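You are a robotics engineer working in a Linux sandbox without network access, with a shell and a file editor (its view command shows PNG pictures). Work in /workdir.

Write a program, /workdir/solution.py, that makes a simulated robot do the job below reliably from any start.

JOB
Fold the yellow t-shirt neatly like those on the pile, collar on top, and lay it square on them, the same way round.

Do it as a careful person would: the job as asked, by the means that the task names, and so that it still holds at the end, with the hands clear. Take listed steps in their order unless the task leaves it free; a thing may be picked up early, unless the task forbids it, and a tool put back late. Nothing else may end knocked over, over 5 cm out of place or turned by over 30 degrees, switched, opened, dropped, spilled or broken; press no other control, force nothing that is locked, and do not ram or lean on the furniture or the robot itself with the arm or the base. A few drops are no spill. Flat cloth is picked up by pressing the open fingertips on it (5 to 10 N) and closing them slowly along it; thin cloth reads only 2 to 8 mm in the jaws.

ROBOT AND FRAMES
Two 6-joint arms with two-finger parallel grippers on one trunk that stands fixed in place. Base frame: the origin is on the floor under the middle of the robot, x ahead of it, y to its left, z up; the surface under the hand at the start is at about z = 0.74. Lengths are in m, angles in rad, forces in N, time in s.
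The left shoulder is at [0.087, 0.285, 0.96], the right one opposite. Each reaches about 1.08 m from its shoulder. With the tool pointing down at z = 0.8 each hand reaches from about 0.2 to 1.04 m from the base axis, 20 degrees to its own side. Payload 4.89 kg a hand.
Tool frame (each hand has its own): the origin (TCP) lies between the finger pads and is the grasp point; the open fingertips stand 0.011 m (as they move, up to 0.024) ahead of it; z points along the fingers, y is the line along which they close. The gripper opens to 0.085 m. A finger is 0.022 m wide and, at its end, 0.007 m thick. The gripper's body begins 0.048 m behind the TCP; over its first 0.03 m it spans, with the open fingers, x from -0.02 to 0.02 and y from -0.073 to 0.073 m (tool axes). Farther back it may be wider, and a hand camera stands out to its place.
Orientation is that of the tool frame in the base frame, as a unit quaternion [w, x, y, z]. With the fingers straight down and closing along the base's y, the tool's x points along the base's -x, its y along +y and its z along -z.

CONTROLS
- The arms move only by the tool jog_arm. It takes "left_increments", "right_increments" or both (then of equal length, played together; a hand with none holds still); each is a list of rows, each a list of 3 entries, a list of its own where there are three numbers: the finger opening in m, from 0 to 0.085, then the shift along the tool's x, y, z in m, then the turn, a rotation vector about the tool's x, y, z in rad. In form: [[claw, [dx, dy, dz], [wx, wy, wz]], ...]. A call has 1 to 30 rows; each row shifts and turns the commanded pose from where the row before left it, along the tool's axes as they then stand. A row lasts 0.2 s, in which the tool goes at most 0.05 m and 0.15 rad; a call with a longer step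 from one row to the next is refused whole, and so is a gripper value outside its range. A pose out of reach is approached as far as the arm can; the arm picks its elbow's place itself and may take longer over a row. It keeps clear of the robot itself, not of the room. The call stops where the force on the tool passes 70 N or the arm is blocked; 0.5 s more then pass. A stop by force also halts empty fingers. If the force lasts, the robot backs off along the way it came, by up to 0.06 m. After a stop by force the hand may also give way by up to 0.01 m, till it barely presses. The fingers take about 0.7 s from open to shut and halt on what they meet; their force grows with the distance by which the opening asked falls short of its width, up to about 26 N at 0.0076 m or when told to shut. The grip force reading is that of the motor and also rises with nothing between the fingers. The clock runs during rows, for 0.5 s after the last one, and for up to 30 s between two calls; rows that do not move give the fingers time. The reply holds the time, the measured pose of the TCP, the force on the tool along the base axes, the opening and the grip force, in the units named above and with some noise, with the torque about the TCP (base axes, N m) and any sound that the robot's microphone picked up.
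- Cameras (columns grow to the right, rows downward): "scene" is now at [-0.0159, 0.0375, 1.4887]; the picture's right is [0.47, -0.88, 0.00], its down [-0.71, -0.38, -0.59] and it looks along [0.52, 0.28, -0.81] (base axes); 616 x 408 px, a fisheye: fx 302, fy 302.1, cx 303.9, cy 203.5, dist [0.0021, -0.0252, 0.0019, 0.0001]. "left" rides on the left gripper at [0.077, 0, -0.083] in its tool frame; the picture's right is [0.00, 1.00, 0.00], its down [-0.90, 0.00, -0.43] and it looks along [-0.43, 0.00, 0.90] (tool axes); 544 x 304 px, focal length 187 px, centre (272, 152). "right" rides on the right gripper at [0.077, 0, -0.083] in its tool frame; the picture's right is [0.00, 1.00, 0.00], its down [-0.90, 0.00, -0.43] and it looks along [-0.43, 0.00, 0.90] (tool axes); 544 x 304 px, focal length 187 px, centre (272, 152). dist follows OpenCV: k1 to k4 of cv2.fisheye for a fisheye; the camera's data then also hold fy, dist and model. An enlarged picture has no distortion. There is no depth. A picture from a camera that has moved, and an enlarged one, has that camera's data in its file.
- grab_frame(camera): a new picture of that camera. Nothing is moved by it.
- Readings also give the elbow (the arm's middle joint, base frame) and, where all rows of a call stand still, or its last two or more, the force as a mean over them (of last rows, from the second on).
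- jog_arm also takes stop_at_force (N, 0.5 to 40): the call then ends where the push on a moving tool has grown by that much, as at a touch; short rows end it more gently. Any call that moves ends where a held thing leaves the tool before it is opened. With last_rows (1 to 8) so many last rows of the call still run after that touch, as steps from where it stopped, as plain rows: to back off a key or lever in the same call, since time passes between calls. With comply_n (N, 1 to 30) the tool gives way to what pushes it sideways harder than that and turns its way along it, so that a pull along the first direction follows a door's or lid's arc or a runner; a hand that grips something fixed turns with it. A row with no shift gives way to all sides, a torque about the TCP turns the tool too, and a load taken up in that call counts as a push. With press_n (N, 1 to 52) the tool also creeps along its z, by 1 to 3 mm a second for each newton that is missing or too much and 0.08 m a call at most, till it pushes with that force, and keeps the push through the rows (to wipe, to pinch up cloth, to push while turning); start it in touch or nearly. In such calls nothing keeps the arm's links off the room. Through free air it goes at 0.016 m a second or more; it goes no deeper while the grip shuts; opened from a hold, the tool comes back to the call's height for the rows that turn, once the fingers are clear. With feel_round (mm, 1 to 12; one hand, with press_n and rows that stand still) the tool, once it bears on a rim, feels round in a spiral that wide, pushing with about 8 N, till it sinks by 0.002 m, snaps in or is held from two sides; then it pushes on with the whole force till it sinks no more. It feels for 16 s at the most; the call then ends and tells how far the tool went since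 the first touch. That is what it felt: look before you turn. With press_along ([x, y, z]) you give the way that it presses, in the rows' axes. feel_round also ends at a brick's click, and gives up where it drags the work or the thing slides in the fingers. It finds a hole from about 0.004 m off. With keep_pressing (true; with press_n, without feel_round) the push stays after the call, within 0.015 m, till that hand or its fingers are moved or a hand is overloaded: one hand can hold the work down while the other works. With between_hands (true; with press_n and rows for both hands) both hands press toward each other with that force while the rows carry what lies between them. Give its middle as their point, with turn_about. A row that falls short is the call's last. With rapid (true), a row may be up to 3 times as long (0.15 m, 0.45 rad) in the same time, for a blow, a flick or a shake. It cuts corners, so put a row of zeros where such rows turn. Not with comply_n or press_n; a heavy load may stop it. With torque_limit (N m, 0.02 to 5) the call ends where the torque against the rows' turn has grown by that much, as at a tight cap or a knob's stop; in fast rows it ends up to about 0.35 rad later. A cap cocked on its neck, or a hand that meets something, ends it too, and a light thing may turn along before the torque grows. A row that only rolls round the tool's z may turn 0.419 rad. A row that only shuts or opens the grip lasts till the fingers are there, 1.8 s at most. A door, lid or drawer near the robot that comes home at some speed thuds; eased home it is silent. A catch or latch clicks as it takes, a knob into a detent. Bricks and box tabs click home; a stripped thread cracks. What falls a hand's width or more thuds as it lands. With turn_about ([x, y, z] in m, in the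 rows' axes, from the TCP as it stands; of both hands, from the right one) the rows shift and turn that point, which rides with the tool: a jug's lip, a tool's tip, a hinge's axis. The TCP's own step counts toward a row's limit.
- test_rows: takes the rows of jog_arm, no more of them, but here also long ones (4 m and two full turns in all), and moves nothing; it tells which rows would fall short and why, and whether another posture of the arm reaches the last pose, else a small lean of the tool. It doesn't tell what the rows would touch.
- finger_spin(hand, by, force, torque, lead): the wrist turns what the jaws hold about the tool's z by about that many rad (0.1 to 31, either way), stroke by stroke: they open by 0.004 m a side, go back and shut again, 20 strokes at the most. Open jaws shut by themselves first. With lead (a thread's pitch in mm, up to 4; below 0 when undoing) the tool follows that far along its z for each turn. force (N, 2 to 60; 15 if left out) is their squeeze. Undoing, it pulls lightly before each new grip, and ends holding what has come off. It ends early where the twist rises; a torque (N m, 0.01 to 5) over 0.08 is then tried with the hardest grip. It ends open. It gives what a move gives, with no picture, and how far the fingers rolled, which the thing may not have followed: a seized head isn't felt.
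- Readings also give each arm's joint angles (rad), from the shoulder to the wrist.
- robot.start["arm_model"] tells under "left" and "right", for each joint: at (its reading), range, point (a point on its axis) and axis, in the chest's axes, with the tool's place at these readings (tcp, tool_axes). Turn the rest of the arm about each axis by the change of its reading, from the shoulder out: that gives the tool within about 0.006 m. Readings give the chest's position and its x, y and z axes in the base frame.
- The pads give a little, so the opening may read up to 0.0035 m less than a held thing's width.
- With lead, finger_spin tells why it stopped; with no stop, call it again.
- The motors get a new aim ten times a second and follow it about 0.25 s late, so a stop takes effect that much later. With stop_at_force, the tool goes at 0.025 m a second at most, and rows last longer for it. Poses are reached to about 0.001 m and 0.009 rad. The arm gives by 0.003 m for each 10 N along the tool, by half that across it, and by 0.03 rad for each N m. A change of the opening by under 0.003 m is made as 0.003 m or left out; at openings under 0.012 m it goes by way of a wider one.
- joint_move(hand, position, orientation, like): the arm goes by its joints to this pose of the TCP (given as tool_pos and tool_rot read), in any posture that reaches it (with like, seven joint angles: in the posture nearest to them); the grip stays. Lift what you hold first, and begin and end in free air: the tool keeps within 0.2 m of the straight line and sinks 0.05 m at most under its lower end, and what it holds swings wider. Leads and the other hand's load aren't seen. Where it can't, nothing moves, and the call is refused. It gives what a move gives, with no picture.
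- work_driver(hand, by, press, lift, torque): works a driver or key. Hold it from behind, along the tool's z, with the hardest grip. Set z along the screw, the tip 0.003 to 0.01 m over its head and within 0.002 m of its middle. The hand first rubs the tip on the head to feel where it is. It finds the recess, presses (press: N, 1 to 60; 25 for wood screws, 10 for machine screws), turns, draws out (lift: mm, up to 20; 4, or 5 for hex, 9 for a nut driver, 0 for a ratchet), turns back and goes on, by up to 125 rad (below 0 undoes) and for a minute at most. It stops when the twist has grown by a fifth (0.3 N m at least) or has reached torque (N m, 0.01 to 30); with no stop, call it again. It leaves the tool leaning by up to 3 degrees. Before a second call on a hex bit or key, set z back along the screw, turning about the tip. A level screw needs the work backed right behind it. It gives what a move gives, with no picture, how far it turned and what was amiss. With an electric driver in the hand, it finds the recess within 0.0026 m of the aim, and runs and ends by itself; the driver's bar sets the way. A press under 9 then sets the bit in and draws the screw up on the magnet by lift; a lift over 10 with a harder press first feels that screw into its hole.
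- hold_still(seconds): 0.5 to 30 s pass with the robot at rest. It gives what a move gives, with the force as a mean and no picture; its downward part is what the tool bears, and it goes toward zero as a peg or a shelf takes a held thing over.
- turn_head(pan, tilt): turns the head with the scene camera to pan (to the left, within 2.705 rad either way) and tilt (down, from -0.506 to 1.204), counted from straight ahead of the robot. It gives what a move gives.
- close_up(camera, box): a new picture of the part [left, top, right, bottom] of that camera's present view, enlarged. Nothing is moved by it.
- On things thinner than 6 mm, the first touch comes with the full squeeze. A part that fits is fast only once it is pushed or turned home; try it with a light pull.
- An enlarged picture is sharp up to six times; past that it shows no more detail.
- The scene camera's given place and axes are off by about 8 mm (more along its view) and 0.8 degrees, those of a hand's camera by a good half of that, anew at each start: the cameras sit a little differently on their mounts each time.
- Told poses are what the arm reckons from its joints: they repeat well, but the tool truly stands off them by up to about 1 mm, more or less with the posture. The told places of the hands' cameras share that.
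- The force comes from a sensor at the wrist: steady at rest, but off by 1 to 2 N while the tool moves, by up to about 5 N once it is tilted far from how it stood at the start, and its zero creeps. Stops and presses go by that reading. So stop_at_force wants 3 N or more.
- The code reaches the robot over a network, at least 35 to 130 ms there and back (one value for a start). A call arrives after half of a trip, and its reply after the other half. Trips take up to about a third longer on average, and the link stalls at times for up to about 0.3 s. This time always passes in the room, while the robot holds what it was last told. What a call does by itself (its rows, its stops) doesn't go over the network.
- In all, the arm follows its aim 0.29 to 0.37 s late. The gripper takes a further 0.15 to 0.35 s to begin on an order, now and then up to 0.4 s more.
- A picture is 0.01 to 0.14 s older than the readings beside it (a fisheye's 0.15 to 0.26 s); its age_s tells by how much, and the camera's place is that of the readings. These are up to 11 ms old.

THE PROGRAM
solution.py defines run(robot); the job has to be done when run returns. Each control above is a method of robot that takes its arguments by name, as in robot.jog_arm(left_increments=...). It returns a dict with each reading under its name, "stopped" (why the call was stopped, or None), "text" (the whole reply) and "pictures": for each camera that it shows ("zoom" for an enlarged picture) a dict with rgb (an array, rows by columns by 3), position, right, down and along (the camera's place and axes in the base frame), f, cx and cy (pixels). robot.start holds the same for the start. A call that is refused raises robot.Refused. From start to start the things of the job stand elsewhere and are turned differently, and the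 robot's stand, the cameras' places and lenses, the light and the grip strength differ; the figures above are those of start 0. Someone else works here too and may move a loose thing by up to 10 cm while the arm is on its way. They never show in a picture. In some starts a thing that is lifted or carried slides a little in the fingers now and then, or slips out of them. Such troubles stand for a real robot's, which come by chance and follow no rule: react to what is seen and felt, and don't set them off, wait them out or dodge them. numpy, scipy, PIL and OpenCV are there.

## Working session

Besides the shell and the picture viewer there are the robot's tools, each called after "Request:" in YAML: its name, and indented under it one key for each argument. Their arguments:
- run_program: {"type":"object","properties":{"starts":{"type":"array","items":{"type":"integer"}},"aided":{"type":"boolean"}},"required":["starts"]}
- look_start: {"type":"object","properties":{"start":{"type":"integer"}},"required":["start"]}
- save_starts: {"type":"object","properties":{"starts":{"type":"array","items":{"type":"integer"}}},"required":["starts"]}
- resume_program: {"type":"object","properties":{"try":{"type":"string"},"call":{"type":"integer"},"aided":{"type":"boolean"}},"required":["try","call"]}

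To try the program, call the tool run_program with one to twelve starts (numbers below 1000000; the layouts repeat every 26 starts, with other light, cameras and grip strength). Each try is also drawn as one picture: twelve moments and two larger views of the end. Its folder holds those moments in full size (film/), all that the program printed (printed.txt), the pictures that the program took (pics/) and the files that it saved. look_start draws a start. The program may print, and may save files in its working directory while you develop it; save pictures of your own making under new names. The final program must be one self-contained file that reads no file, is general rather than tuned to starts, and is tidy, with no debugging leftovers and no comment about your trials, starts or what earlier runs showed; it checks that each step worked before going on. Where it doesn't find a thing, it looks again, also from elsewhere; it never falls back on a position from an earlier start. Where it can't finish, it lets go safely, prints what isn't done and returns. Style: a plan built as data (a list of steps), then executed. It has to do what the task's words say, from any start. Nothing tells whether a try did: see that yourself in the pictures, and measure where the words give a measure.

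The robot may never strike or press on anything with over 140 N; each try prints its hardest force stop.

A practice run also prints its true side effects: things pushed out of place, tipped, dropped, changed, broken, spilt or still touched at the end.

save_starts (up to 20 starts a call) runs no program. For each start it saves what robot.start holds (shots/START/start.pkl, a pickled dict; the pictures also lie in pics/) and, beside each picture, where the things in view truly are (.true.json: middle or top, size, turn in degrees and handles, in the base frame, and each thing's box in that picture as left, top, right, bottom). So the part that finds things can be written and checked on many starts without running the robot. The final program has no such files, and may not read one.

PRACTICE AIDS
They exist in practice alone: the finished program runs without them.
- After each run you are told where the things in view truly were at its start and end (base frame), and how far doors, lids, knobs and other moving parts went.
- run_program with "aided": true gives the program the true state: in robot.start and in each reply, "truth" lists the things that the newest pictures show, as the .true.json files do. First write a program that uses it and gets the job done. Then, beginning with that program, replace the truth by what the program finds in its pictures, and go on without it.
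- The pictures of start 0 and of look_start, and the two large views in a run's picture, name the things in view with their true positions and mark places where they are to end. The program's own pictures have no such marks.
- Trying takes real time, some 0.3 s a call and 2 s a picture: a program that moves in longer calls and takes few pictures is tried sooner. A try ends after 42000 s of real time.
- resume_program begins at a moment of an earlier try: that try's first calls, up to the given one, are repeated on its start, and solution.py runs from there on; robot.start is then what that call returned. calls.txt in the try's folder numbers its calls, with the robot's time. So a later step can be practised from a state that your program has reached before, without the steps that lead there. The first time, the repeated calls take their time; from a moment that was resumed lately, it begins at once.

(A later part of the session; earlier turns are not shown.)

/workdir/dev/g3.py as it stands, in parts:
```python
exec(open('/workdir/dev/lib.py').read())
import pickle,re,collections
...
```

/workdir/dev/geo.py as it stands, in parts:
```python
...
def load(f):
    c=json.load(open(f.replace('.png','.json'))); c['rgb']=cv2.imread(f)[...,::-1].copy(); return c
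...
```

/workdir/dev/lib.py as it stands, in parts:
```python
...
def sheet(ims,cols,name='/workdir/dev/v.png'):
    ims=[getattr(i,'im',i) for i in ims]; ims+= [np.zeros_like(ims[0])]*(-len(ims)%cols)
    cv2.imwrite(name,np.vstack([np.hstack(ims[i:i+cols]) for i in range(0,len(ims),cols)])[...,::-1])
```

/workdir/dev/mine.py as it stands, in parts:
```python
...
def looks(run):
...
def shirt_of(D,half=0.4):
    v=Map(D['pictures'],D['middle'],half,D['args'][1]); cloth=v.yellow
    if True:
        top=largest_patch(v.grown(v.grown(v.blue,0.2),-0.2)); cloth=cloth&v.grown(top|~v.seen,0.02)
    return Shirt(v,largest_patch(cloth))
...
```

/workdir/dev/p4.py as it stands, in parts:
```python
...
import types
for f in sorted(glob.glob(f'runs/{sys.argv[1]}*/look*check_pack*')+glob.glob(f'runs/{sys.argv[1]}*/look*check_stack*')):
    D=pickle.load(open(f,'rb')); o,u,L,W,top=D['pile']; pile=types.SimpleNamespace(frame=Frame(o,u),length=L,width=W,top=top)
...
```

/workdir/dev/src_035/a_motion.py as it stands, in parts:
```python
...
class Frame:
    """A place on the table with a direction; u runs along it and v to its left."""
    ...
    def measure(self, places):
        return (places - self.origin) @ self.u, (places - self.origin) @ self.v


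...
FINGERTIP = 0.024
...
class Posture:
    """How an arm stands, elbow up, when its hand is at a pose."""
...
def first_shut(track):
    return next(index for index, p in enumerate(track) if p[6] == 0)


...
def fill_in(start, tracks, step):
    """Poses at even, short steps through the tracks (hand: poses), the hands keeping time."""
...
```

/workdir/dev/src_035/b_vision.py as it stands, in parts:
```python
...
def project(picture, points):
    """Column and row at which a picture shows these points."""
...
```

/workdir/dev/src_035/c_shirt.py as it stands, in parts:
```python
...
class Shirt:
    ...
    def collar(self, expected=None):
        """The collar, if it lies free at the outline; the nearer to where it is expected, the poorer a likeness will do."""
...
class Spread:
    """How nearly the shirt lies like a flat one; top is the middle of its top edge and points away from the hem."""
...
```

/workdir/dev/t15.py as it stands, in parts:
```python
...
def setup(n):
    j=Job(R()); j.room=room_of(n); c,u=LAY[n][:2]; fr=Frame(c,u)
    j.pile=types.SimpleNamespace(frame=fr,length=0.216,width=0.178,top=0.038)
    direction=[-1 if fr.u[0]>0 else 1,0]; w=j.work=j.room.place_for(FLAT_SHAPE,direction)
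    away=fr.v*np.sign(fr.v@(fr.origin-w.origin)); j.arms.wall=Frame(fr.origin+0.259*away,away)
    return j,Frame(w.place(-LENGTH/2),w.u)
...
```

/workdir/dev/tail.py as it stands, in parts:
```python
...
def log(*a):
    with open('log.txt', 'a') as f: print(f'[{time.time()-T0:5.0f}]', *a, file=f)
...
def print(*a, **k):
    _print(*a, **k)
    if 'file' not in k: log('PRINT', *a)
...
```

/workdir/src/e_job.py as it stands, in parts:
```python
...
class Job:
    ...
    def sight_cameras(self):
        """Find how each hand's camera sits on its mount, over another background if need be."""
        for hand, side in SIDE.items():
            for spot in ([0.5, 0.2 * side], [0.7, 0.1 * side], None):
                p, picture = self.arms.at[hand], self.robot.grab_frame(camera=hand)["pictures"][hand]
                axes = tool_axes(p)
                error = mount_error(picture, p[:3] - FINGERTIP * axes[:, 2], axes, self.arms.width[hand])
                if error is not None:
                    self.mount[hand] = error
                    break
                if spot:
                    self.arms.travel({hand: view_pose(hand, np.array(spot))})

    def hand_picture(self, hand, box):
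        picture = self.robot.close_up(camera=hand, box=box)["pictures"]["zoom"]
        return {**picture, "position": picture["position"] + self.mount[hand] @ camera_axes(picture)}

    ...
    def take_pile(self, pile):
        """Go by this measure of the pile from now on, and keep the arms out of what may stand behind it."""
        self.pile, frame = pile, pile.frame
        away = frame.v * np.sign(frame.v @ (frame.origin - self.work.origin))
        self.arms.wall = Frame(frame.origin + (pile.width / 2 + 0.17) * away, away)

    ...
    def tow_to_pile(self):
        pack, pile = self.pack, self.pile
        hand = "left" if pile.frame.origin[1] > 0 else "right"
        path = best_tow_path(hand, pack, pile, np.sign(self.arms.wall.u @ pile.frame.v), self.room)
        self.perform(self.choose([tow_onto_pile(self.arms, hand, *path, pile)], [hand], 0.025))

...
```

View /workdir/dev/v.png

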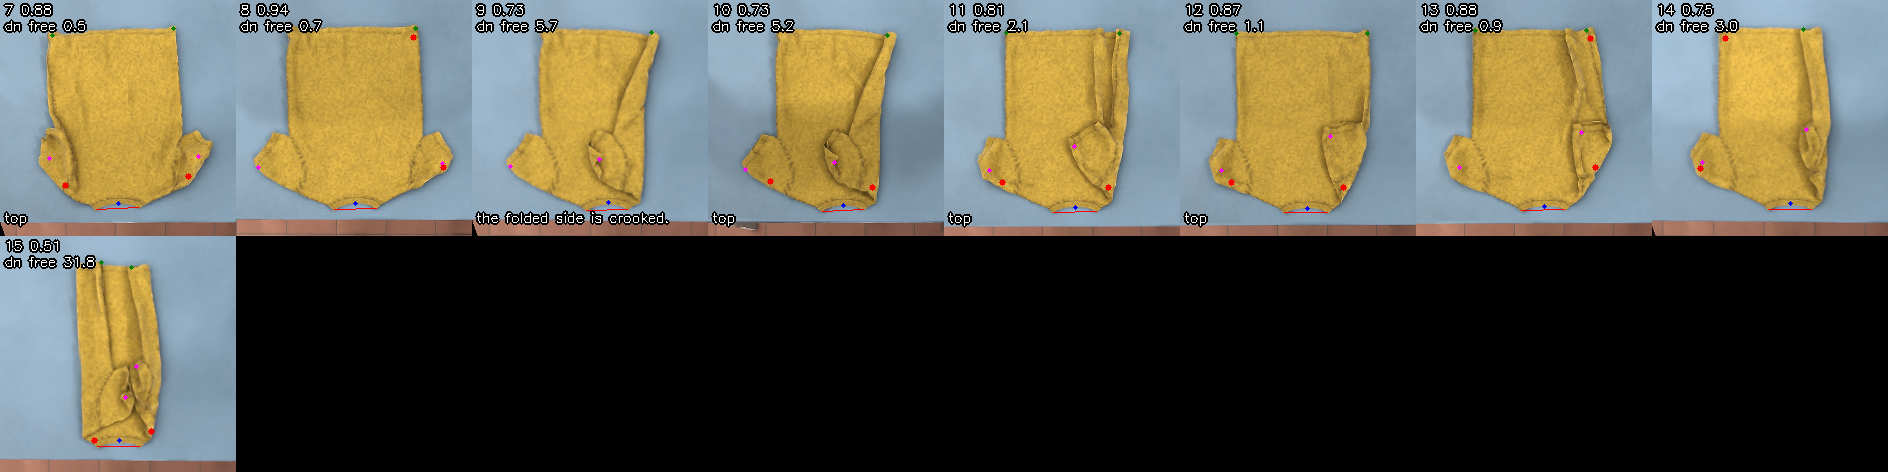

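```bash
cd /workdir; ls runs/036_start86 | head -20; grep -n '' runs/036_start86/calls.txt | sed -n 108,114p | cut -c1-600; echo; python3 - <<'EOF'
import glob,re,collections
for run in sorted(glob.glob('runs/036_*')+glob.glob('runs/032_*')):
    L=open(run+'/log.txt').read().split('\n'); out=[]; step=''
    for i,l in enumerate(L):
        if 'STEP' in l: step=l.split('STEP ')[1][:12].replace('fold the ','').replace(' ','')[:3]
        if 'PERFORM {' in l:
            hs=[h[0] for h in('left','right') if h in l]
            rows=[x for x in L[i+1:i+9] if '  #' in x]
            for x in rows:
                w={h:float(re.search(h+r':\[[^]]*\] F\[[^]]*\] w([\d.]+)',x).group(1)) for h in hs}
                if max(w.values())<0.02 and all(float(re.search(h+r':\[([^]]*)\]',x).group(1).split()[2])<0.8 for h in hs):
                    out.append(step[0]+':'+'/'.join('%.0f'%(v*1e4) for v in w.values())); break
    print(run[5:],*out)
EOF
```

```text
calls.txt
film
film.png
log.txt
look02_spread_out.pkl
look03_spread_out.pkl
look04_spread_out.pkl
look05_spread_out.pkl
look06_spread_out.pkl
look07_spread_out.pkl
look08_spread_out.pkl
look09_check_side.pkl
look10_check_side.pkl
look12_check_pack.pkl
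look14_check_pack.pkl
pics
pile01.pkl
pile11.pkl
pile13.pkl
printed.txt
108:108 249.3 s jog_arm
109:109 249.4 s close_up
110:110 257.8 s jog_arm
111:111 265.5 s jog_arm
112:112 268.2 s jog_arm
113:113 269.7 s jog_arm
114:114 273.6 s jog_arm

032_start52 s:48 s:44/48 s:21/37 s:39/32 s:32/32 l:21/23 r:28/32 c:39/53 d:69
032_start54 s:48 s:44/39 s:32/16 s:23 s:23/39 s:28 s:28/44
032_start58 s:41 s:36/41 s:56/44 s:27/44 s:24/24 l:20/20 r:32/36 c:20/36
032_start59 s:32 s:36/47 s:44/61 s:36 s:40/32 s:47 s:40/40 s:44
032_start60 s:41 s:41/36 s:29/31 s:24/31 s:41/43 s:29/31 s:24/36 s:29/41
032_start61 s:29 s:48/29 s:40/35 s:35/32 s:48/29 s:40/32 l:29/32 r:35/32 c:45/32 d:56
032_start64 s:27 s:39/47 s:31/31 s:39/35 s:35/31 s:39/35
032_start66 s:52 s:40/49 s:36/43 s:32/23 s:43/23 s:29/40 s:29/23 l:32/32 r:23/36 c:40/20 d:56
032_start68 s:49 s:42/30 s:30/49 s:46 s:30/34 s:27 s:30/34 s:34/42
032_start69 s:35 s:35/28 s:21/28 s:35/35 l:21/28 r:32/35 c:32/35 d:66
032_start71 s:44 s:60/32 s:32/44 s:28/16 l:32/44 r:32/28 c:36/64 d:80
032_start75 s:37 s:37/40 s:31/25 s:43/31 s:28 s:28/37 s:28/40 s:31
036_start78 s:29 s:40/35 s:35 s:20 s:59/24 s:24/35 l:11/35 s:29/40 s:35/40 s:29/40 l:40/24 r:29/29 c:0/44 d:53
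036_start79 s:24 s:21 s:39/45 s:48/33 s:39/27 l:24/24 r:33/36 c:33/45 d:57
036_start80 s:37 s:19 s:25/31 s:28/40 l:12/28 r:28/37 c:43/40 d:59
036_start82 s:30 s:30 s:57/34 s:23/34 l:30/27 r:34/27 c:11/65 d:68
036_start84 s:24 s:19 s:24/24 s:36/32 l:24/43 r:24/24 c:40/43 d:56
036_start85 s:32 s:21 s:28/39 s:28 s:39/21 s:37 s:28/37 s:48/32 s:37 s:32/32 s:23/37 s:32 s:37/28 s:28/32 s:39 s:44/32 s:39 s:71/32 s:44 s:32/28
036_start86 s:31 s:29 s:44/23 s:36/29 s:39/36 s:39/44 l:29/23 r:29/36 c:60/36 d:73
036_start87 s:27 s:25/40 s:32/25 s:25/32 l:25/27 r:27/32 c:47/47 d:47
036_start90 s:36 s:16 s:24/40 s:24/43 s:29/24 l:32/32 r:29/29 c:32/19 d:67
036_start92 s:41 s:28 s:24/24 s:28/41 l:24/24 r:28/41 c:15/32 d:52
036_start94 s:53 s:23 s:44/44 s:28/32 s:23/28 l:28/28 r:37/44 c:37/32 d:69
036_start98 s:28 s:19 s:31/19 s:37 s:43/31 s:25/19 s:37/25 l:31/37 r:31/31 c:31/37 d:47
```

```bash
cd /workdir; cat > dev/t23.py <<'EOF'
exec(open('/workdir/dev/t15.py').read().split("if __name__")[0])
j,tg=setup(8)
j.take_pile(types.SimpleNamespace(frame=Frame([1.14,-0.517],[0.68,0.733]),length=0.217,width=0.179,top=0.038))
j.pack=types.SimpleNamespace(frame=Frame([0.751,0.04],[1,0.03]),length=0.198,width=0.172)
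def perform(o):
    ps=o['right']; k=first_shut(ps); rows=fill_in({'right':ps[k]},{'right':ps[k+1:]},0.045)['right']
    for i,p in enumerate(rows):
        q=Posture('right',p); print(i,p,'tcp',p[:3]-FINGERTIP*q.axes[:,2],'stretch %.3f roll %.2f'%(q.stretch,q.roll),'f.across %.2f'%(q.axes[:,2]@q.across),'link',q.link)
j.perform=perform; j.tow_to_pile()
EOF
python3 dev/t23.py; cat dev/e10.py | head -40
```

```text
0 [ 0.685 -0.041  0.767  0.8    0.643 -0.624  0.   ] tcp [ 0.672 -0.028  0.782] stretch 0.598 roll 0.25 f.across -0.77 link [0.786 0.587 0.193]
1 [ 0.695 -0.052  0.77   0.898  0.704 -0.561  0.   ] tcp [ 0.681 -0.041  0.785] stretch 0.581 roll 0.44 f.across -0.75 link [0.771 0.544 0.333]
2 [ 0.707 -0.062  0.77   0.982  0.746 -0.498  0.   ] tcp [ 0.692 -0.051  0.785] stretch 0.571 roll 0.59 f.across -0.72 link [0.751 0.496 0.437]
3 [ 0.719 -0.071  0.77   1.065  0.787 -0.436  0.   ] tcp [ 0.703 -0.062  0.785] stretch 0.562 roll 0.74 f.across -0.68 link [0.724 0.445 0.527]
4 [ 0.732 -0.078  0.77   1.148  0.818 -0.368  0.   ] tcp [ 0.715 -0.07   0.785] stretch 0.557 roll 0.87 f.across -0.63 link [0.699 0.396 0.595]
5 [ 0.745 -0.085  0.77   1.231  0.849 -0.3    0.   ] tcp [ 0.728 -0.079  0.785] stretch 0.552 roll 0.99 f.across -0.57 link [0.673 0.349 0.653]
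6 [ 0.76  -0.09   0.77   1.314  0.868 -0.227  0.   ] tcp [ 0.741 -0.085  0.785] stretch 0.550 roll 1.09 f.across -0.50 link [0.652 0.307 0.693]
7 [ 0.774 -0.095  0.77   1.398  0.887 -0.155  0.   ] tcp [ 0.755 -0.091  0.785] stretch 0.549 roll 1.19 f.across -0.43 link [0.632 0.268 0.727]
8 [ 0.788 -0.097  0.77   1.481  0.893 -0.08   0.   ] tcp [ 0.77  -0.095  0.785] stretch 0.551 roll 1.28 f.across -0.34 link [0.621 0.236 0.748]
9 [ 0.803 -0.1    0.77   1.564  0.9   -0.006  0.   ] tcp [ 0.784 -0.099  0.785] stretch 0.555 roll 1.36 f.across -0.26 link [0.609 0.206 0.766]
10 [ 0.818 -0.099  0.77   1.647  0.894  0.069  0.   ] tcp [ 0.799 -0.101  0.785] stretch 0.561 roll 1.44 f.across -0.17 link [0.606 0.181 0.774]
11 [ 0.833 -0.099  0.77   1.731  0.889  0.143  0.   ] tcp [ 0.815 -0.102  0.785] stretch 0.569 roll 1.51 f.across -0.08 link [0.603 0.158 0.782]
12 [ 0.848 -0.097  0.77   1.814  0.871  0.216  0.   ] tcp [ 0.83  -0.101  0.785] stretch 0.579 roll 1.58 f.across 0.01 link [0.608 0.141 0.781]
13 [ 0.863 -0.094  0.77   1.897  0.852  0.289  0.   ] tcp [ 0.845 -0.1    0.785] stretch 0.591 roll 1.65 f.across 0.10 link [0.612 0.124 0.781]
14 [ 0.877 -0.089  0.77   1.98   0.823  0.357  0.   ] tcp [ 0.86  -0.097  0.785] stretch 0.605 roll 1.72 f.across 0.18 link [0.625 0.111 0.773]
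15 [ 0.891 -0.084  0.77   2.064  0.793  0.426  0.   ] tcp [ 0.874 -0.093  0.785] stretch 0.620 roll 1.79 f.across 0.26 link [0.636 0.1   0.765]
16 [ 0.904 -0.077  0.77   2.147  0.752  0.489  0.   ] tcp [ 0.888 -0.087  0.785] stretch 0.637 roll 1.85 f.across 0.33 link [0.655 0.092 0.75 ]
17 [ 0.917 -0.07   0.77   2.23   0.711  0.551  0.   ] tcp [ 0.902 -0.082  0.785] stretch 0.654 roll 1.92 f.across 0.40 link [0.672 0.085 0.735]
18 [ 0.929 -0.061  0.77   2.313  0.661  0.606  0.   ] tcp [ 0.915 -0.074  0.785] stretch 0.673 roll 1.99 f.across 0.46 link [0.697 0.082 0.712]
19 [ 0.941 -0.052  0.77   2.397  0.61   0.662  0.   ] tcp [ 0.928 -0.065  0.785] stretch 0.692 roll 2.07 f.across 0.51 link [0.721 0.078 0.689]
20 [ 0.951 -0.041  0.77   2.48   0.551  0.707  0.   ] tcp [ 0.939 -0.056  0.785] stretch 0.712 roll 2.15 f.across 0.56 link [0.751 0.079 0.656]
21 [ 0.961 -0.03   0.77   2.563  0.492  0.753  0.   ] tcp [ 0.951 -0.046  0.785] stretch 0.732 roll 2.22 f.across 0.61 link [0.779 0.08  0.622]
22 [ 0.971 -0.018  0.77   2.645  0.427  0.789  0.   ] tcp [ 0.962 -0.035  0.785] stretch 0.753 roll 2.31 f.across 0.65 link [0.812 0.084 0.577]
23 [ 0.98  -0.007  0.77   2.728  0.362  0.824  0.   ] tcp [ 0.972 -0.024  0.785] stretch 0.774 roll 2.40 f.across 0.68 link [0.843 0.089 0.53 ]
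24 [ 1.007 -0.011  0.77   2.769  0.328  0.838  0.   ] tcp [ 1.    -0.029  0.785] stretch 0.803 roll 2.46 f.across 0.70 link [0.867 0.08  0.492]
25 [ 1.019 -0.02   0.77   2.702  0.401  0.82   0.   ] tcp [ 1.01  -0.037  0.785] stretch 0.802 roll 2.38 f.across 0.68 link [0.828 0.073 0.555]
26 [ 1.03  -0.03   0.77   2.635  0.474  0.802  0.   ] tcp [ 1.02  -0.046  0.784] stretch 0.802 roll 2.30 f.across 0.65 link [0.786 0.066 0.614]
27 [ 1.041 -0.04   0.77   2.565  0.546  0.774  0.   ] tcp [ 1.03  -0.056  0.784] stretch 0.802 roll 2.22 f.across 0.62 link [0.745 0.06  0.665]
28 [ 1.052 -0.05   0.77   2.495  0.617  0.746  0.   ] tcp [ 1.04  -0.065  0.784] stretch 0.803 roll 2.14 f.across 0.59 link [0.701 0.055 0.711]
29 [ 1.063 -0.061  0.77   2.373  0.677  0.663  0.   ] tcp [ 1.049 -0.074  0.784] stretch 0.803 roll 2.05 f.across 0.52 link [0.679 0.059 0.732]
30 [ 1.073 -0.071  0.77   2.252  0.737  0.58   0.   ] tcp [ 1.058 -0.083  0.784] stretch 0.803 roll 1.95 f.across 0.44 link [0.654 0.063 0.754]
31 [ 1.083 -0.083  0.77   2.18   0.817  0.551  0.   ] tcp [ 1.067 -0.094  0.783] stretch 0.805 roll 1.88 f.across 0.40 link [0.6   0.056 0.798]
32 [ 1.093 -0.094  0.77   2.107  0.898  0.523  0.   ] tcp [ 1.075 -0.104  0.782] stretch 0.808 roll 1.81 f.across 0.36 link [0.542 0.049 0.839]
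33 [ 1.102 -0.106  0.77   2.034  0.931  0.457  0.   ] tcp [ 1.084 -0.115  0.782] stretch 0.811 roll 1.77 f.across 0.31 link [0.532 0.05  0.845]
34 [ 1.111 -0.118  0.77   1.96   0.964  0.391  0.   ] tcp [ 1.092 -0.125  0.782] stretch 0.816 roll 1.72 f.across 0.24 link [0.52  0.051 0.853]
35 [ 1.123 -0.144  0.77   1.91   0.982  0.343  0.   ] tcp [ 1.103 -0.151  0.782] stretch 0.819 roll 1.71 f.across 0.22 link [0.518 0.04  0.855]
36 [ 1.13  -0.172  0.77   1.858  0.998  0.293  0.   ] tcp [ 1.11  -0.177  0.782] stretch 0.819 roll 1.69 f.across 0.19 link [0.515 0.03  0.857]
37 [ 1.136 -0.199  0.77   1.804  1.022  0.242  0.   ] tcp [ 1.115 -0.204  0.782] stretch 0.819 roll 1.67 f.across 0.17 link [0.504 0.02  0.863]
38 [ 1.141 -0.228  0.782  1.846  1.002  0.279  0.   ] tcp [ 1.121 -0.233  0.795] stretch 0.818 roll 1.72 f.across 0.23 link [ 0.521 -0.002  0.854]
39 [ 1.146 -0.256  0.802  1.787  1.056  0.226  0.   ] tcp [ 1.125 -0.261  0.814] stretch 0.814 roll 1.69 f.across 0.20 link [ 0.481 -0.011  0.876]
40 [ 1.15  -0.285  0.822  1.725  1.077  0.166  0.   ] tcp [ 1.129 -0.288  0.833] stretch 0.811 roll 1.66 f.across 0.17 link [ 0.469 -0.019  0.883]
41 [ 1.153 -0.314  0.84   1.762  1.071  0.203  0.   ] tcp [ 1.132 -0.318  0.851] stretch 0.810 roll 1.70 f.across 0.24 link [ 0.475 -0.04   0.879]
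42 [ 1.155 -0.343  0.84   1.697  1.081  0.135  0.   ] tcp [ 1.134 -0.345  0.851] stretch 0.809 roll 1.68 f.across 0.20 link [ 0.469 -0.047  0.882]
43 [ 1.157 -0.372  0.84   1.632  1.098  0.068  0.   ] tcp [ 1.136 -0.373  0.851] stretch 0.809 roll 1.65 f.across 0.16 link [ 0.456 -0.054  0.888]
44 [ 1.158 -0.401  0.84   1.667  1.085  0.102  0.   ] tcp [ 1.137 -0.403  0.851] stretch 0.810 roll 1.69 f.across 0.22 link [ 0.468 -0.075  0.88 ]
45 [ 1.158 -0.43   0.84   1.603  1.089  0.033  0.   ] tcp [ 1.137 -0.43   0.851] stretch 0.809 roll 1.67 f.across 0.18 link [ 0.463 -0.082  0.883]
46 [ 1.157 -0.458  0.84   1.539  1.099 -0.035  0.   ] tcp [ 1.136 -0.458  0.851] stretch 0.809 roll 1.64 f.across 0.14 link [ 0.45  -0.088  0.889]
47 [ 1.156 -0.487  0.84   1.577  1.09   0.004  0.   ] tcp [ 1.135 -0.487  0.851] stretch 0.810 roll 1.69 f.across 0.21 link [ 0.46  -0.11   0.881]
48 [ 1.154 -0.516  0.84   1.518  1.088 -0.059  0.   ] tcp [ 1.133 -0.515  0.851] stretch 0.809 roll 1.66 f.across 0.17 link [ 0.455 -0.118  0.883]
49 [ 1.151 -0.545  0.84   1.461  1.093 -0.121  0.   ] tcp [ 1.13  -0.543  0.851] stretch 0.809 roll 1.64 f.across 0.14 link [ 0.442 -0.123  0.889]
50 [ 1.147 -0.574  0.836  1.506  1.087 -0.073  0.   ] tcp [ 1.126 -0.573  0.847] stretch 0.810 roll 1.69 f.across 0.22 link [ 0.45  -0.148  0.88 ]
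51 [ 1.138 -0.602  0.817  1.455  1.082 -0.128  0.   ] tcp [ 1.117 -0.6    0.828] stretch 0.808 roll 1.68 f.across 0.19 link [ 0.445 -0.156  0.882]
52 [ 1.13  -0.63   0.799  1.524  1.077 -0.062  0.   ] tcp [ 1.109 -0.629  0.81 ] stretch 0.808 roll 1.74 f.across 0.29 link [ 0.456 -0.186  0.87 ]
53 [ 1.13  -0.63   0.803  1.524  1.077 -0.062  0.03 ] tcp [ 1.109 -0.629  0.814] stretch 0.807 roll 1.74 f.across 0.29 link [ 0.456 -0.186  0.87 ]
54 [ 1.109 -0.638  0.804  1.524  1.038 -0.055  0.03 ] tcp [ 1.088 -0.636  0.816] stretch 0.788 roll 1.76 f.across 0.30 link [ 0.488 -0.209  0.848]
55 [ 1.087 -0.645  0.805  1.524  0.999 -0.047  0.03 ] tcp [ 1.067 -0.644  0.818] stretch 0.770 roll 1.78 f.across 0.31 link [ 0.518 -0.233  0.823]
56 [ 1.087 -0.645  0.836  1.524  0.999 -0.047  0.03 ] tcp [ 1.067 -0.644  0.849] stretch 0.767 roll 1.78 f.across 0.31 link [ 0.518 -0.233  0.823]
57 [ 1.087 -0.645  0.868  1.524  0.999 -0.047  0.03 ] tcp [ 1.067 -0.644  0.881] stretch 0.765 roll 1.78 f.across 0.31 link [ 0.518 -0.233  0.823]
58 [ 1.087 -0.645  0.899  1.524  0.999 -0.047  0.03 ] tcp [ 1.067 -0.644  0.912] stretch 0.764 roll 1.78 f.across 0.31 link [ 0.518 -0.233  0.823]
def main(robot):
    arms = Arms(robot)
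    grips = [Grip(np.array([0.846+0.025, -0.032]), np.array([0.038, 0.999]), 0.085), Grip(np.array([0.422-0.025, -0.016]), np.array([0.038, 0.999]), 0.085)]
    o, f = arms.assign(lay_out(grips, np.array([0.038, 0.999]), 1, Frame([0.58, -0.165], [0, 1]), 0, 0.04), ['left', 'right']); print(f)
    arms.travel({h: p[7] for h, p in o.items()})
    rows = fill_in(arms.at, {h: [within_reach(h, q) for q in p[8:12]] for h, p in o.items()}, 0.045)
    for ps in zip(*rows.values()): log(ps, gap_between(*[Posture(h, p).spheres() for h, p in zip(rows, ps)]))
    inc = {h + '_increments': arms.increments(arms.at[h], r) for h, r in rows.items()}
    print(robot.r.test_rows(**inc)['text'])
    print(robot.jog_arm(**inc)['text'][:1200])
```

View /workdir/runs/036_start80/film.png

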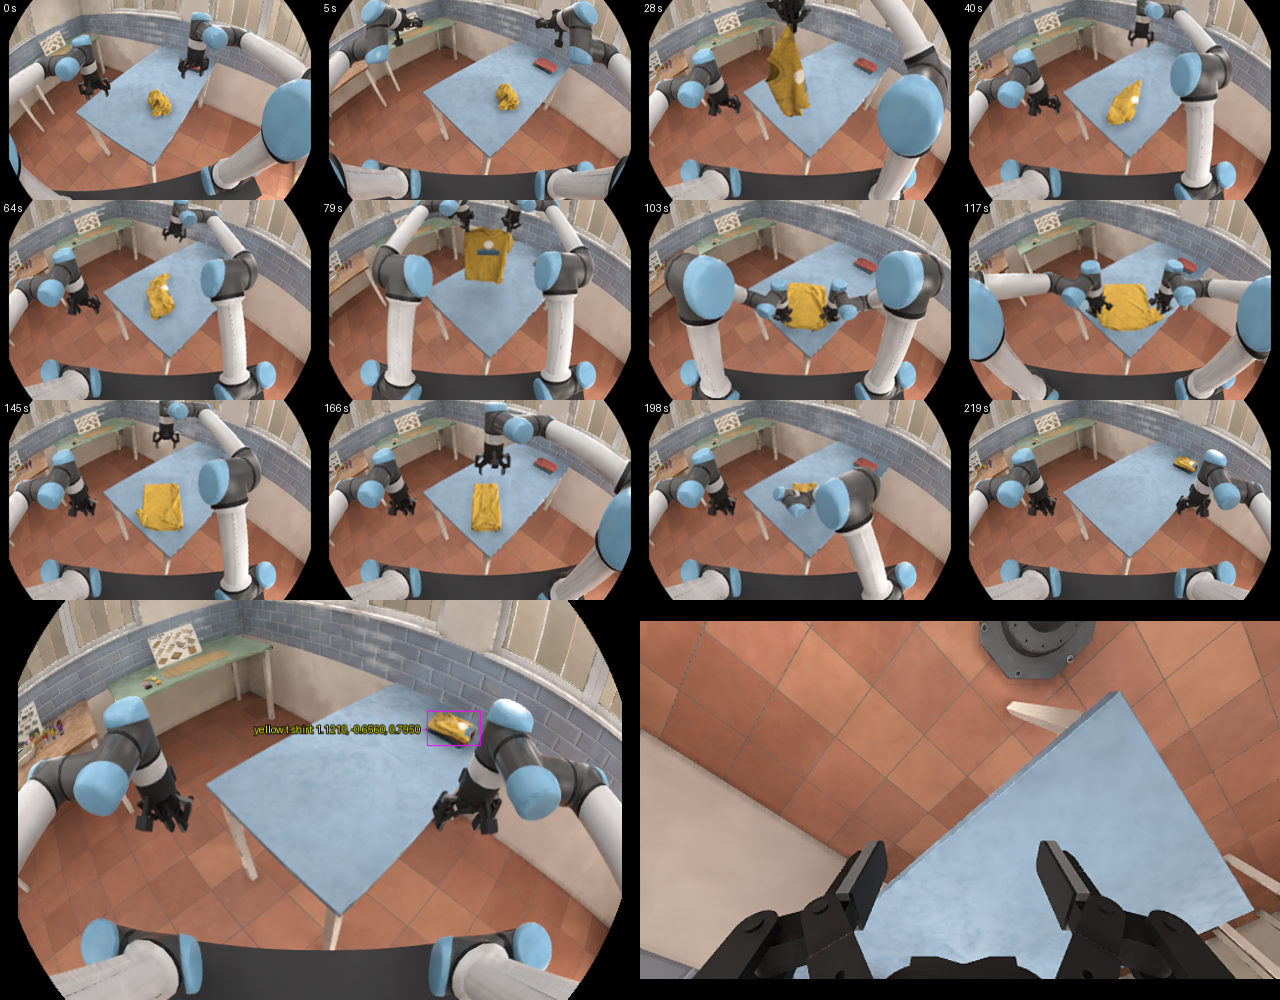

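```bash
cd /workdir; ls runs/036_start80/film; python3 - <<'EOF'
import glob,pickle,re
import numpy as np
__name__='x'; exec(open('/workdir/dev/lib.py').read())
for run in sorted(glob.glob('runs/036_*')+glob.glob('runs/032_*')):
    out=[]
    for f in sorted(glob.glob(run+'/look*')):
        D=pickle.load(open(f,'rb')); t=D['tee']
        if t: out.append((re.sub(r'.*look\d+_','',f)[:-4],t['top_z']))
    if any('pack' in o[0] for o in out):
        k=max(i for i,o in enumerate(out) if o[0]=='spread_out'); print(run[5:],*['%s %.0f'%(n[-5:],1000*(z-0.74-(0.042 if 'stack' in n else 0))) for n,z in out[k:]])
EOF
```

```text
00_0s.png
01_5s.png
02_28s.png
03_40s.png
04_64s.png
05_79s.png
06_103s.png
07_117s.png
08_145s.png
09_166s.png
10_198s.png
11_219s.png
032_start52 d_out 25 _side 26 _side 36 _pack 40 stack 36
032_start58 d_out 26 _side 25 _side 37 _pack 37
032_start61 d_out 33 _side 33 _side 38 _pack 41 stack 36
032_start66 d_out 22 _side 25 _side 34 _pack 42 stack 31
032_start69 d_out 19 _side 24 _side 29 _pack 42 stack 35
032_start71 d_out 25 _side 30 _side 34 _pack 45 stack 46
036_start78 d_out 38 _side 49 _side 49 _pack 50 stack 41
036_start79 d_out 27 _side 37 _side 38 _pack 56 stack 37
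036_start80 d_out 23 _side 26 _side 46 _pack 42 stack 45
036_start82 d_out 22 _side 31 _side 48 _pack 52 stack 40
036_start84 d_out 26 _side 29 _side 31 _pack 40 stack 36
036_start86 d_out 24 _side 48 _side 42 _pack 43 _pack 40
036_start87 d_out 21 _side 29 _side 31 _pack 42 stack 36
036_start90 d_out 23 _side 42 _side 38 _pack 38 stack 34
036_start92 d_out 19 _side 26 _side 26 _pack 37 stack 34
036_start94 d_out 28 _side 27 _side 39 _pack 37 stack 33
036_start98 d_out 22 _side 33 _side 31 _pack 46 stack 34
```

```bash
cd /workdir; cat > dev/raw.py <<'EOF'
"""raw pictures of the stack: raw.py RUN..."""
exec(open('/workdir/dev/lib.py').read())
import pickle
ims=[]
for pat in sys.argv[1:]:
  for run in sorted(glob.glob(f'runs/{pat}*')):
    for f in sorted(glob.glob(run+'/look*check_stack*')):
        D=pickle.load(open(f,'rb')); p=D['pictures'][0]; c,r=project(p,np.r_[D['pile'][0],0.8]); H,W=p['rgb'].shape[:2]; k=int(0.17*p['f']/np.linalg.norm(np.r_[D['pile'][0],0.8]-p['position']))
        im=cv2.resize(cv2.getRectSubPix(p['rgb'],(2*k,2*k),(float(c),float(r))),(460,460),interpolation=cv2.INTER_CUBIC); cv2.putText(im,run[5:],(5,15),0,0.5,(0,0,0),1); ims.append(im)
sheet(ims,4)
EOF
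python3 dev/raw.py 036 032_start71 032_start61
```

```text
(no output)
```

View /workdir/dev/v.png

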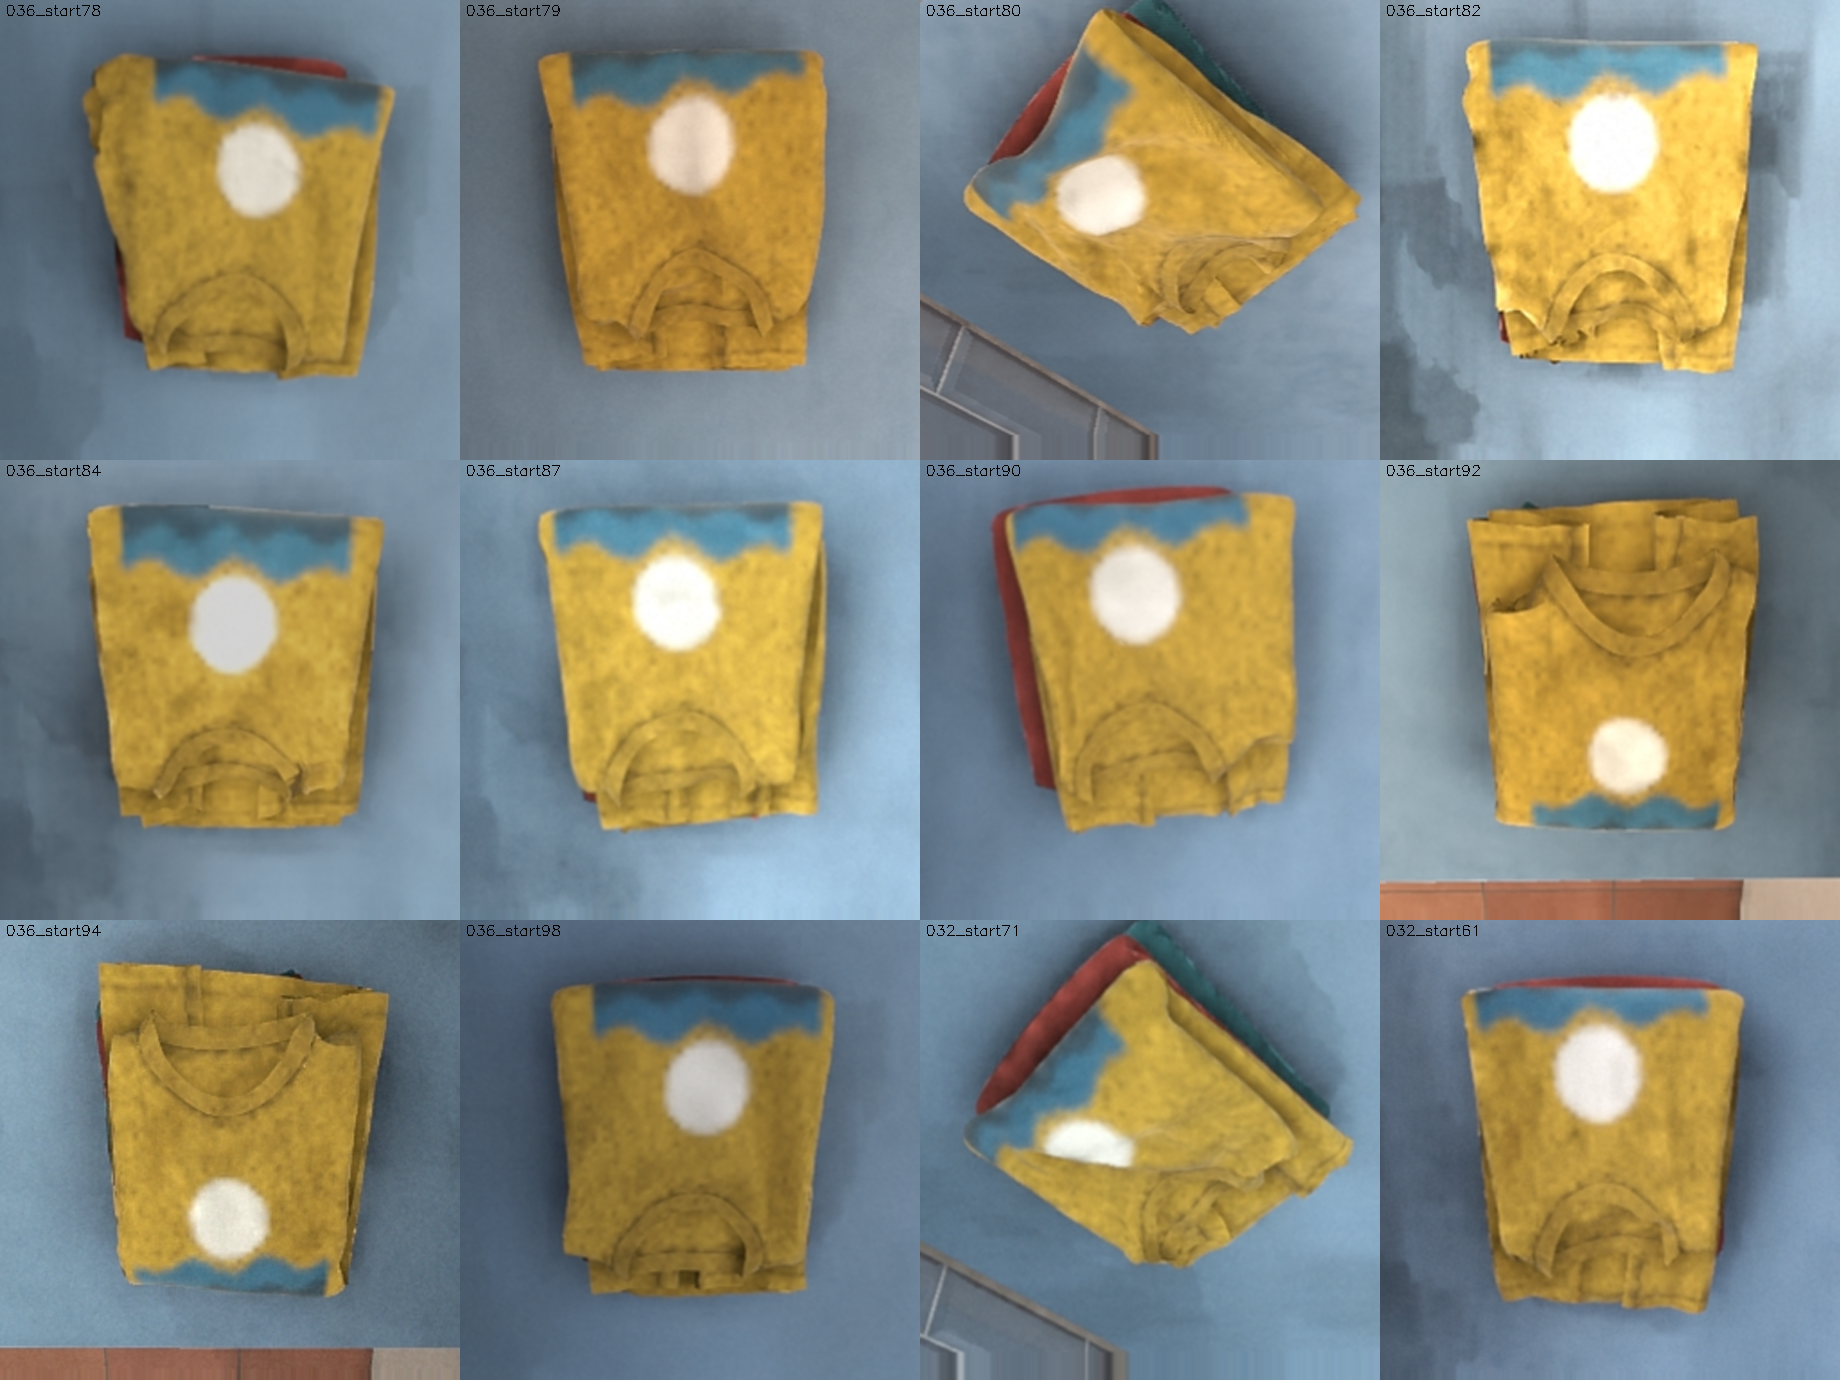

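```bash
cd /workdir; cat > dev/t24.py <<'EOF'
__name__='x'; exec(open('/workdir/dev/mine.py').read())
rows=[]
for run in sorted(glob.glob('runs/036_*')+glob.glob('runs/032_*')+glob.glob('runs/025_*')):
    LL=looks(run); ks=[k for k in LL if 'spread' in LL[k]['file'] or 'flat' in LL[k]['file']]; S={}
    for k in ks:
        D=pickle.load(open(LL[k]['file'],'rb'))
        try:
            s=shirt_of(D); c=s.collar(np.array(D['tee']['neck'][:2])); sp=c and Spread(s,c.frame)
        except Exception: sp=None
        S[k]=sp if sp and sp.drawn_out and not s.disc.any() else None
    for k in ks:
        a,b,act=S[k],S.get(k+1),LL[k]['act']
        if a and b and act and len(act)==2:
            for p in act.values():
                u,v=a.frame.measure(p[:2]); sd=int(np.sign(v))
                if u>0.25: rows.append((round(a.sleeve[sd],3),round(abs(v),3),round(b.sleeve[sd],3),run[5:],k))
for r in sorted(rows): print(*r)
EOF
python3 dev/t24.py | column -c 200
```

```text
bash: column: command not found
Exception ignored on flushing sys.stdout:
BrokenPipeError: [Errno 32] Broken pipe
```

```bash
cd /workdir; python3 dev/t24.py | paste - - - 
```

```text
0.093 0.073 0.122 036_start78 10	0.101 0.065 0.15 025_start29 5	0.122 0.082 0.146 036_start78 11
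0.129 0.096 0.173 025_start28 4	0.139 0.079 0.197 032_start66 7	0.146 0.09 0.172 036_start78 12
0.149 0.11 0.179 025_start34 4	0.151 0.118 0.198 025_start30 4	0.154 0.124 0.177 036_start86 6
0.158 0.128 0.245 036_start86 6	0.159 0.127 0.22 025_start45 4	0.16 0.127 0.223 025_start34 4
0.161 0.131 0.203 025_start47 5	0.165 0.108 0.237 025_start36 4	0.167 0.128 0.21 025_start28 4
0.173 0.117 0.195 025_start28 5	0.173 0.126 0.207 036_start80 5	0.176 0.125 0.227 025_start45 4
0.177 0.13 0.182 036_start86 7	0.179 0.124 0.181 025_start34 5	0.182 0.122 0.239 036_start78 7
0.185 0.124 0.234 025_start47 5	0.185 0.129 0.226 036_start82 5	0.187 0.144 0.213 036_start84 5
0.188 0.124 0.232 032_start52 5	0.188 0.144 0.23 025_start36 4	0.19 0.138 0.208 032_start61 5
0.191 0.141 0.222 025_start26 5	0.193 0.126 0.202 025_start26 5	0.195 0.138 0.23 025_start29 5
0.195 0.139 0.224 032_start64 5	0.196 0.155 0.228 036_start82 5	0.197 0.128 0.244 032_start66 8
0.198 0.138 0.207 036_start94 5	0.198 0.14 0.208 025_start30 5	0.201 0.136 0.224 032_start60 8
0.201 0.169 0.253 032_start69 5	0.202 0.153 0.224 025_start26 6	0.203 0.14 0.242 025_start30 4
0.205 0.147 0.24 032_start69 5	0.205 0.17 0.215 036_start79 5	0.206 0.146 0.241 036_start79 5
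0.206 0.147 0.205 032_start61 7	0.206 0.178 0.217 032_start64 7	0.207 0.148 0.243 036_start94 6
0.208 0.141 0.206 032_start61 6	0.209 0.139 0.24 036_start98 8	0.21 0.17 0.24 025_start28 5
0.212 0.169 0.237 032_start52 5	0.213 0.156 0.242 036_start80 5	0.213 0.171 0.242 032_start61 5
0.214 0.168 0.225 036_start98 8	0.215 0.176 0.243 036_start79 6	0.215 0.177 0.242 036_start90 6
0.216 0.154 0.25 032_start71 5	0.217 0.175 0.251 032_start66 8	0.222 0.16 0.225 025_start26 6
0.222 0.174 0.248 036_start87 5	0.223 0.172 0.234 025_start34 5	0.224 0.122 0.206 032_start64 6
0.224 0.147 0.228 025_start26 7	0.225 0.131 0.219 025_start26 7	0.225 0.169 0.228 036_start78 11
0.228 0.147 0.244 032_start58 6	0.228 0.168 0.236 032_start71 5	0.228 0.176 0.227 036_start78 12
0.229 0.171 0.236 032_start58 6	0.229 0.172 0.253 036_start92 5	0.23 0.171 0.232 036_start78 7
0.23 0.172 0.249 025_start36 5	0.232 0.173 0.247 036_start87 5	0.232 0.175 0.24 032_start52 6
0.235 0.169 0.225 036_start78 10	0.236 0.173 0.211 036_start94 6	0.237 0.174 0.236 036_start94 5
0.237 0.174 0.237 032_start52 6	0.237 0.174 0.24 036_start92 5	0.237 0.174 0.25 025_start36 5
0.238 0.169 0.217 032_start66 7	0.238 0.174 0.244 032_start60 8	0.239 0.174 0.248 032_start64 5
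0.241 0.171 0.243 036_start79 6	0.242 0.171 0.25 032_start61 6	0.242 0.174 0.241 025_start30 5
0.244 0.176 0.247 036_start84 5	0.245 0.176 0.249 036_start86 7	0.248 0.175 0.252 032_start64 6
0.25 0.175 0.257 032_start61 7	0.252 0.172 0.251 032_start64 7	0.253 0.176 0.247 036_start90 6
```

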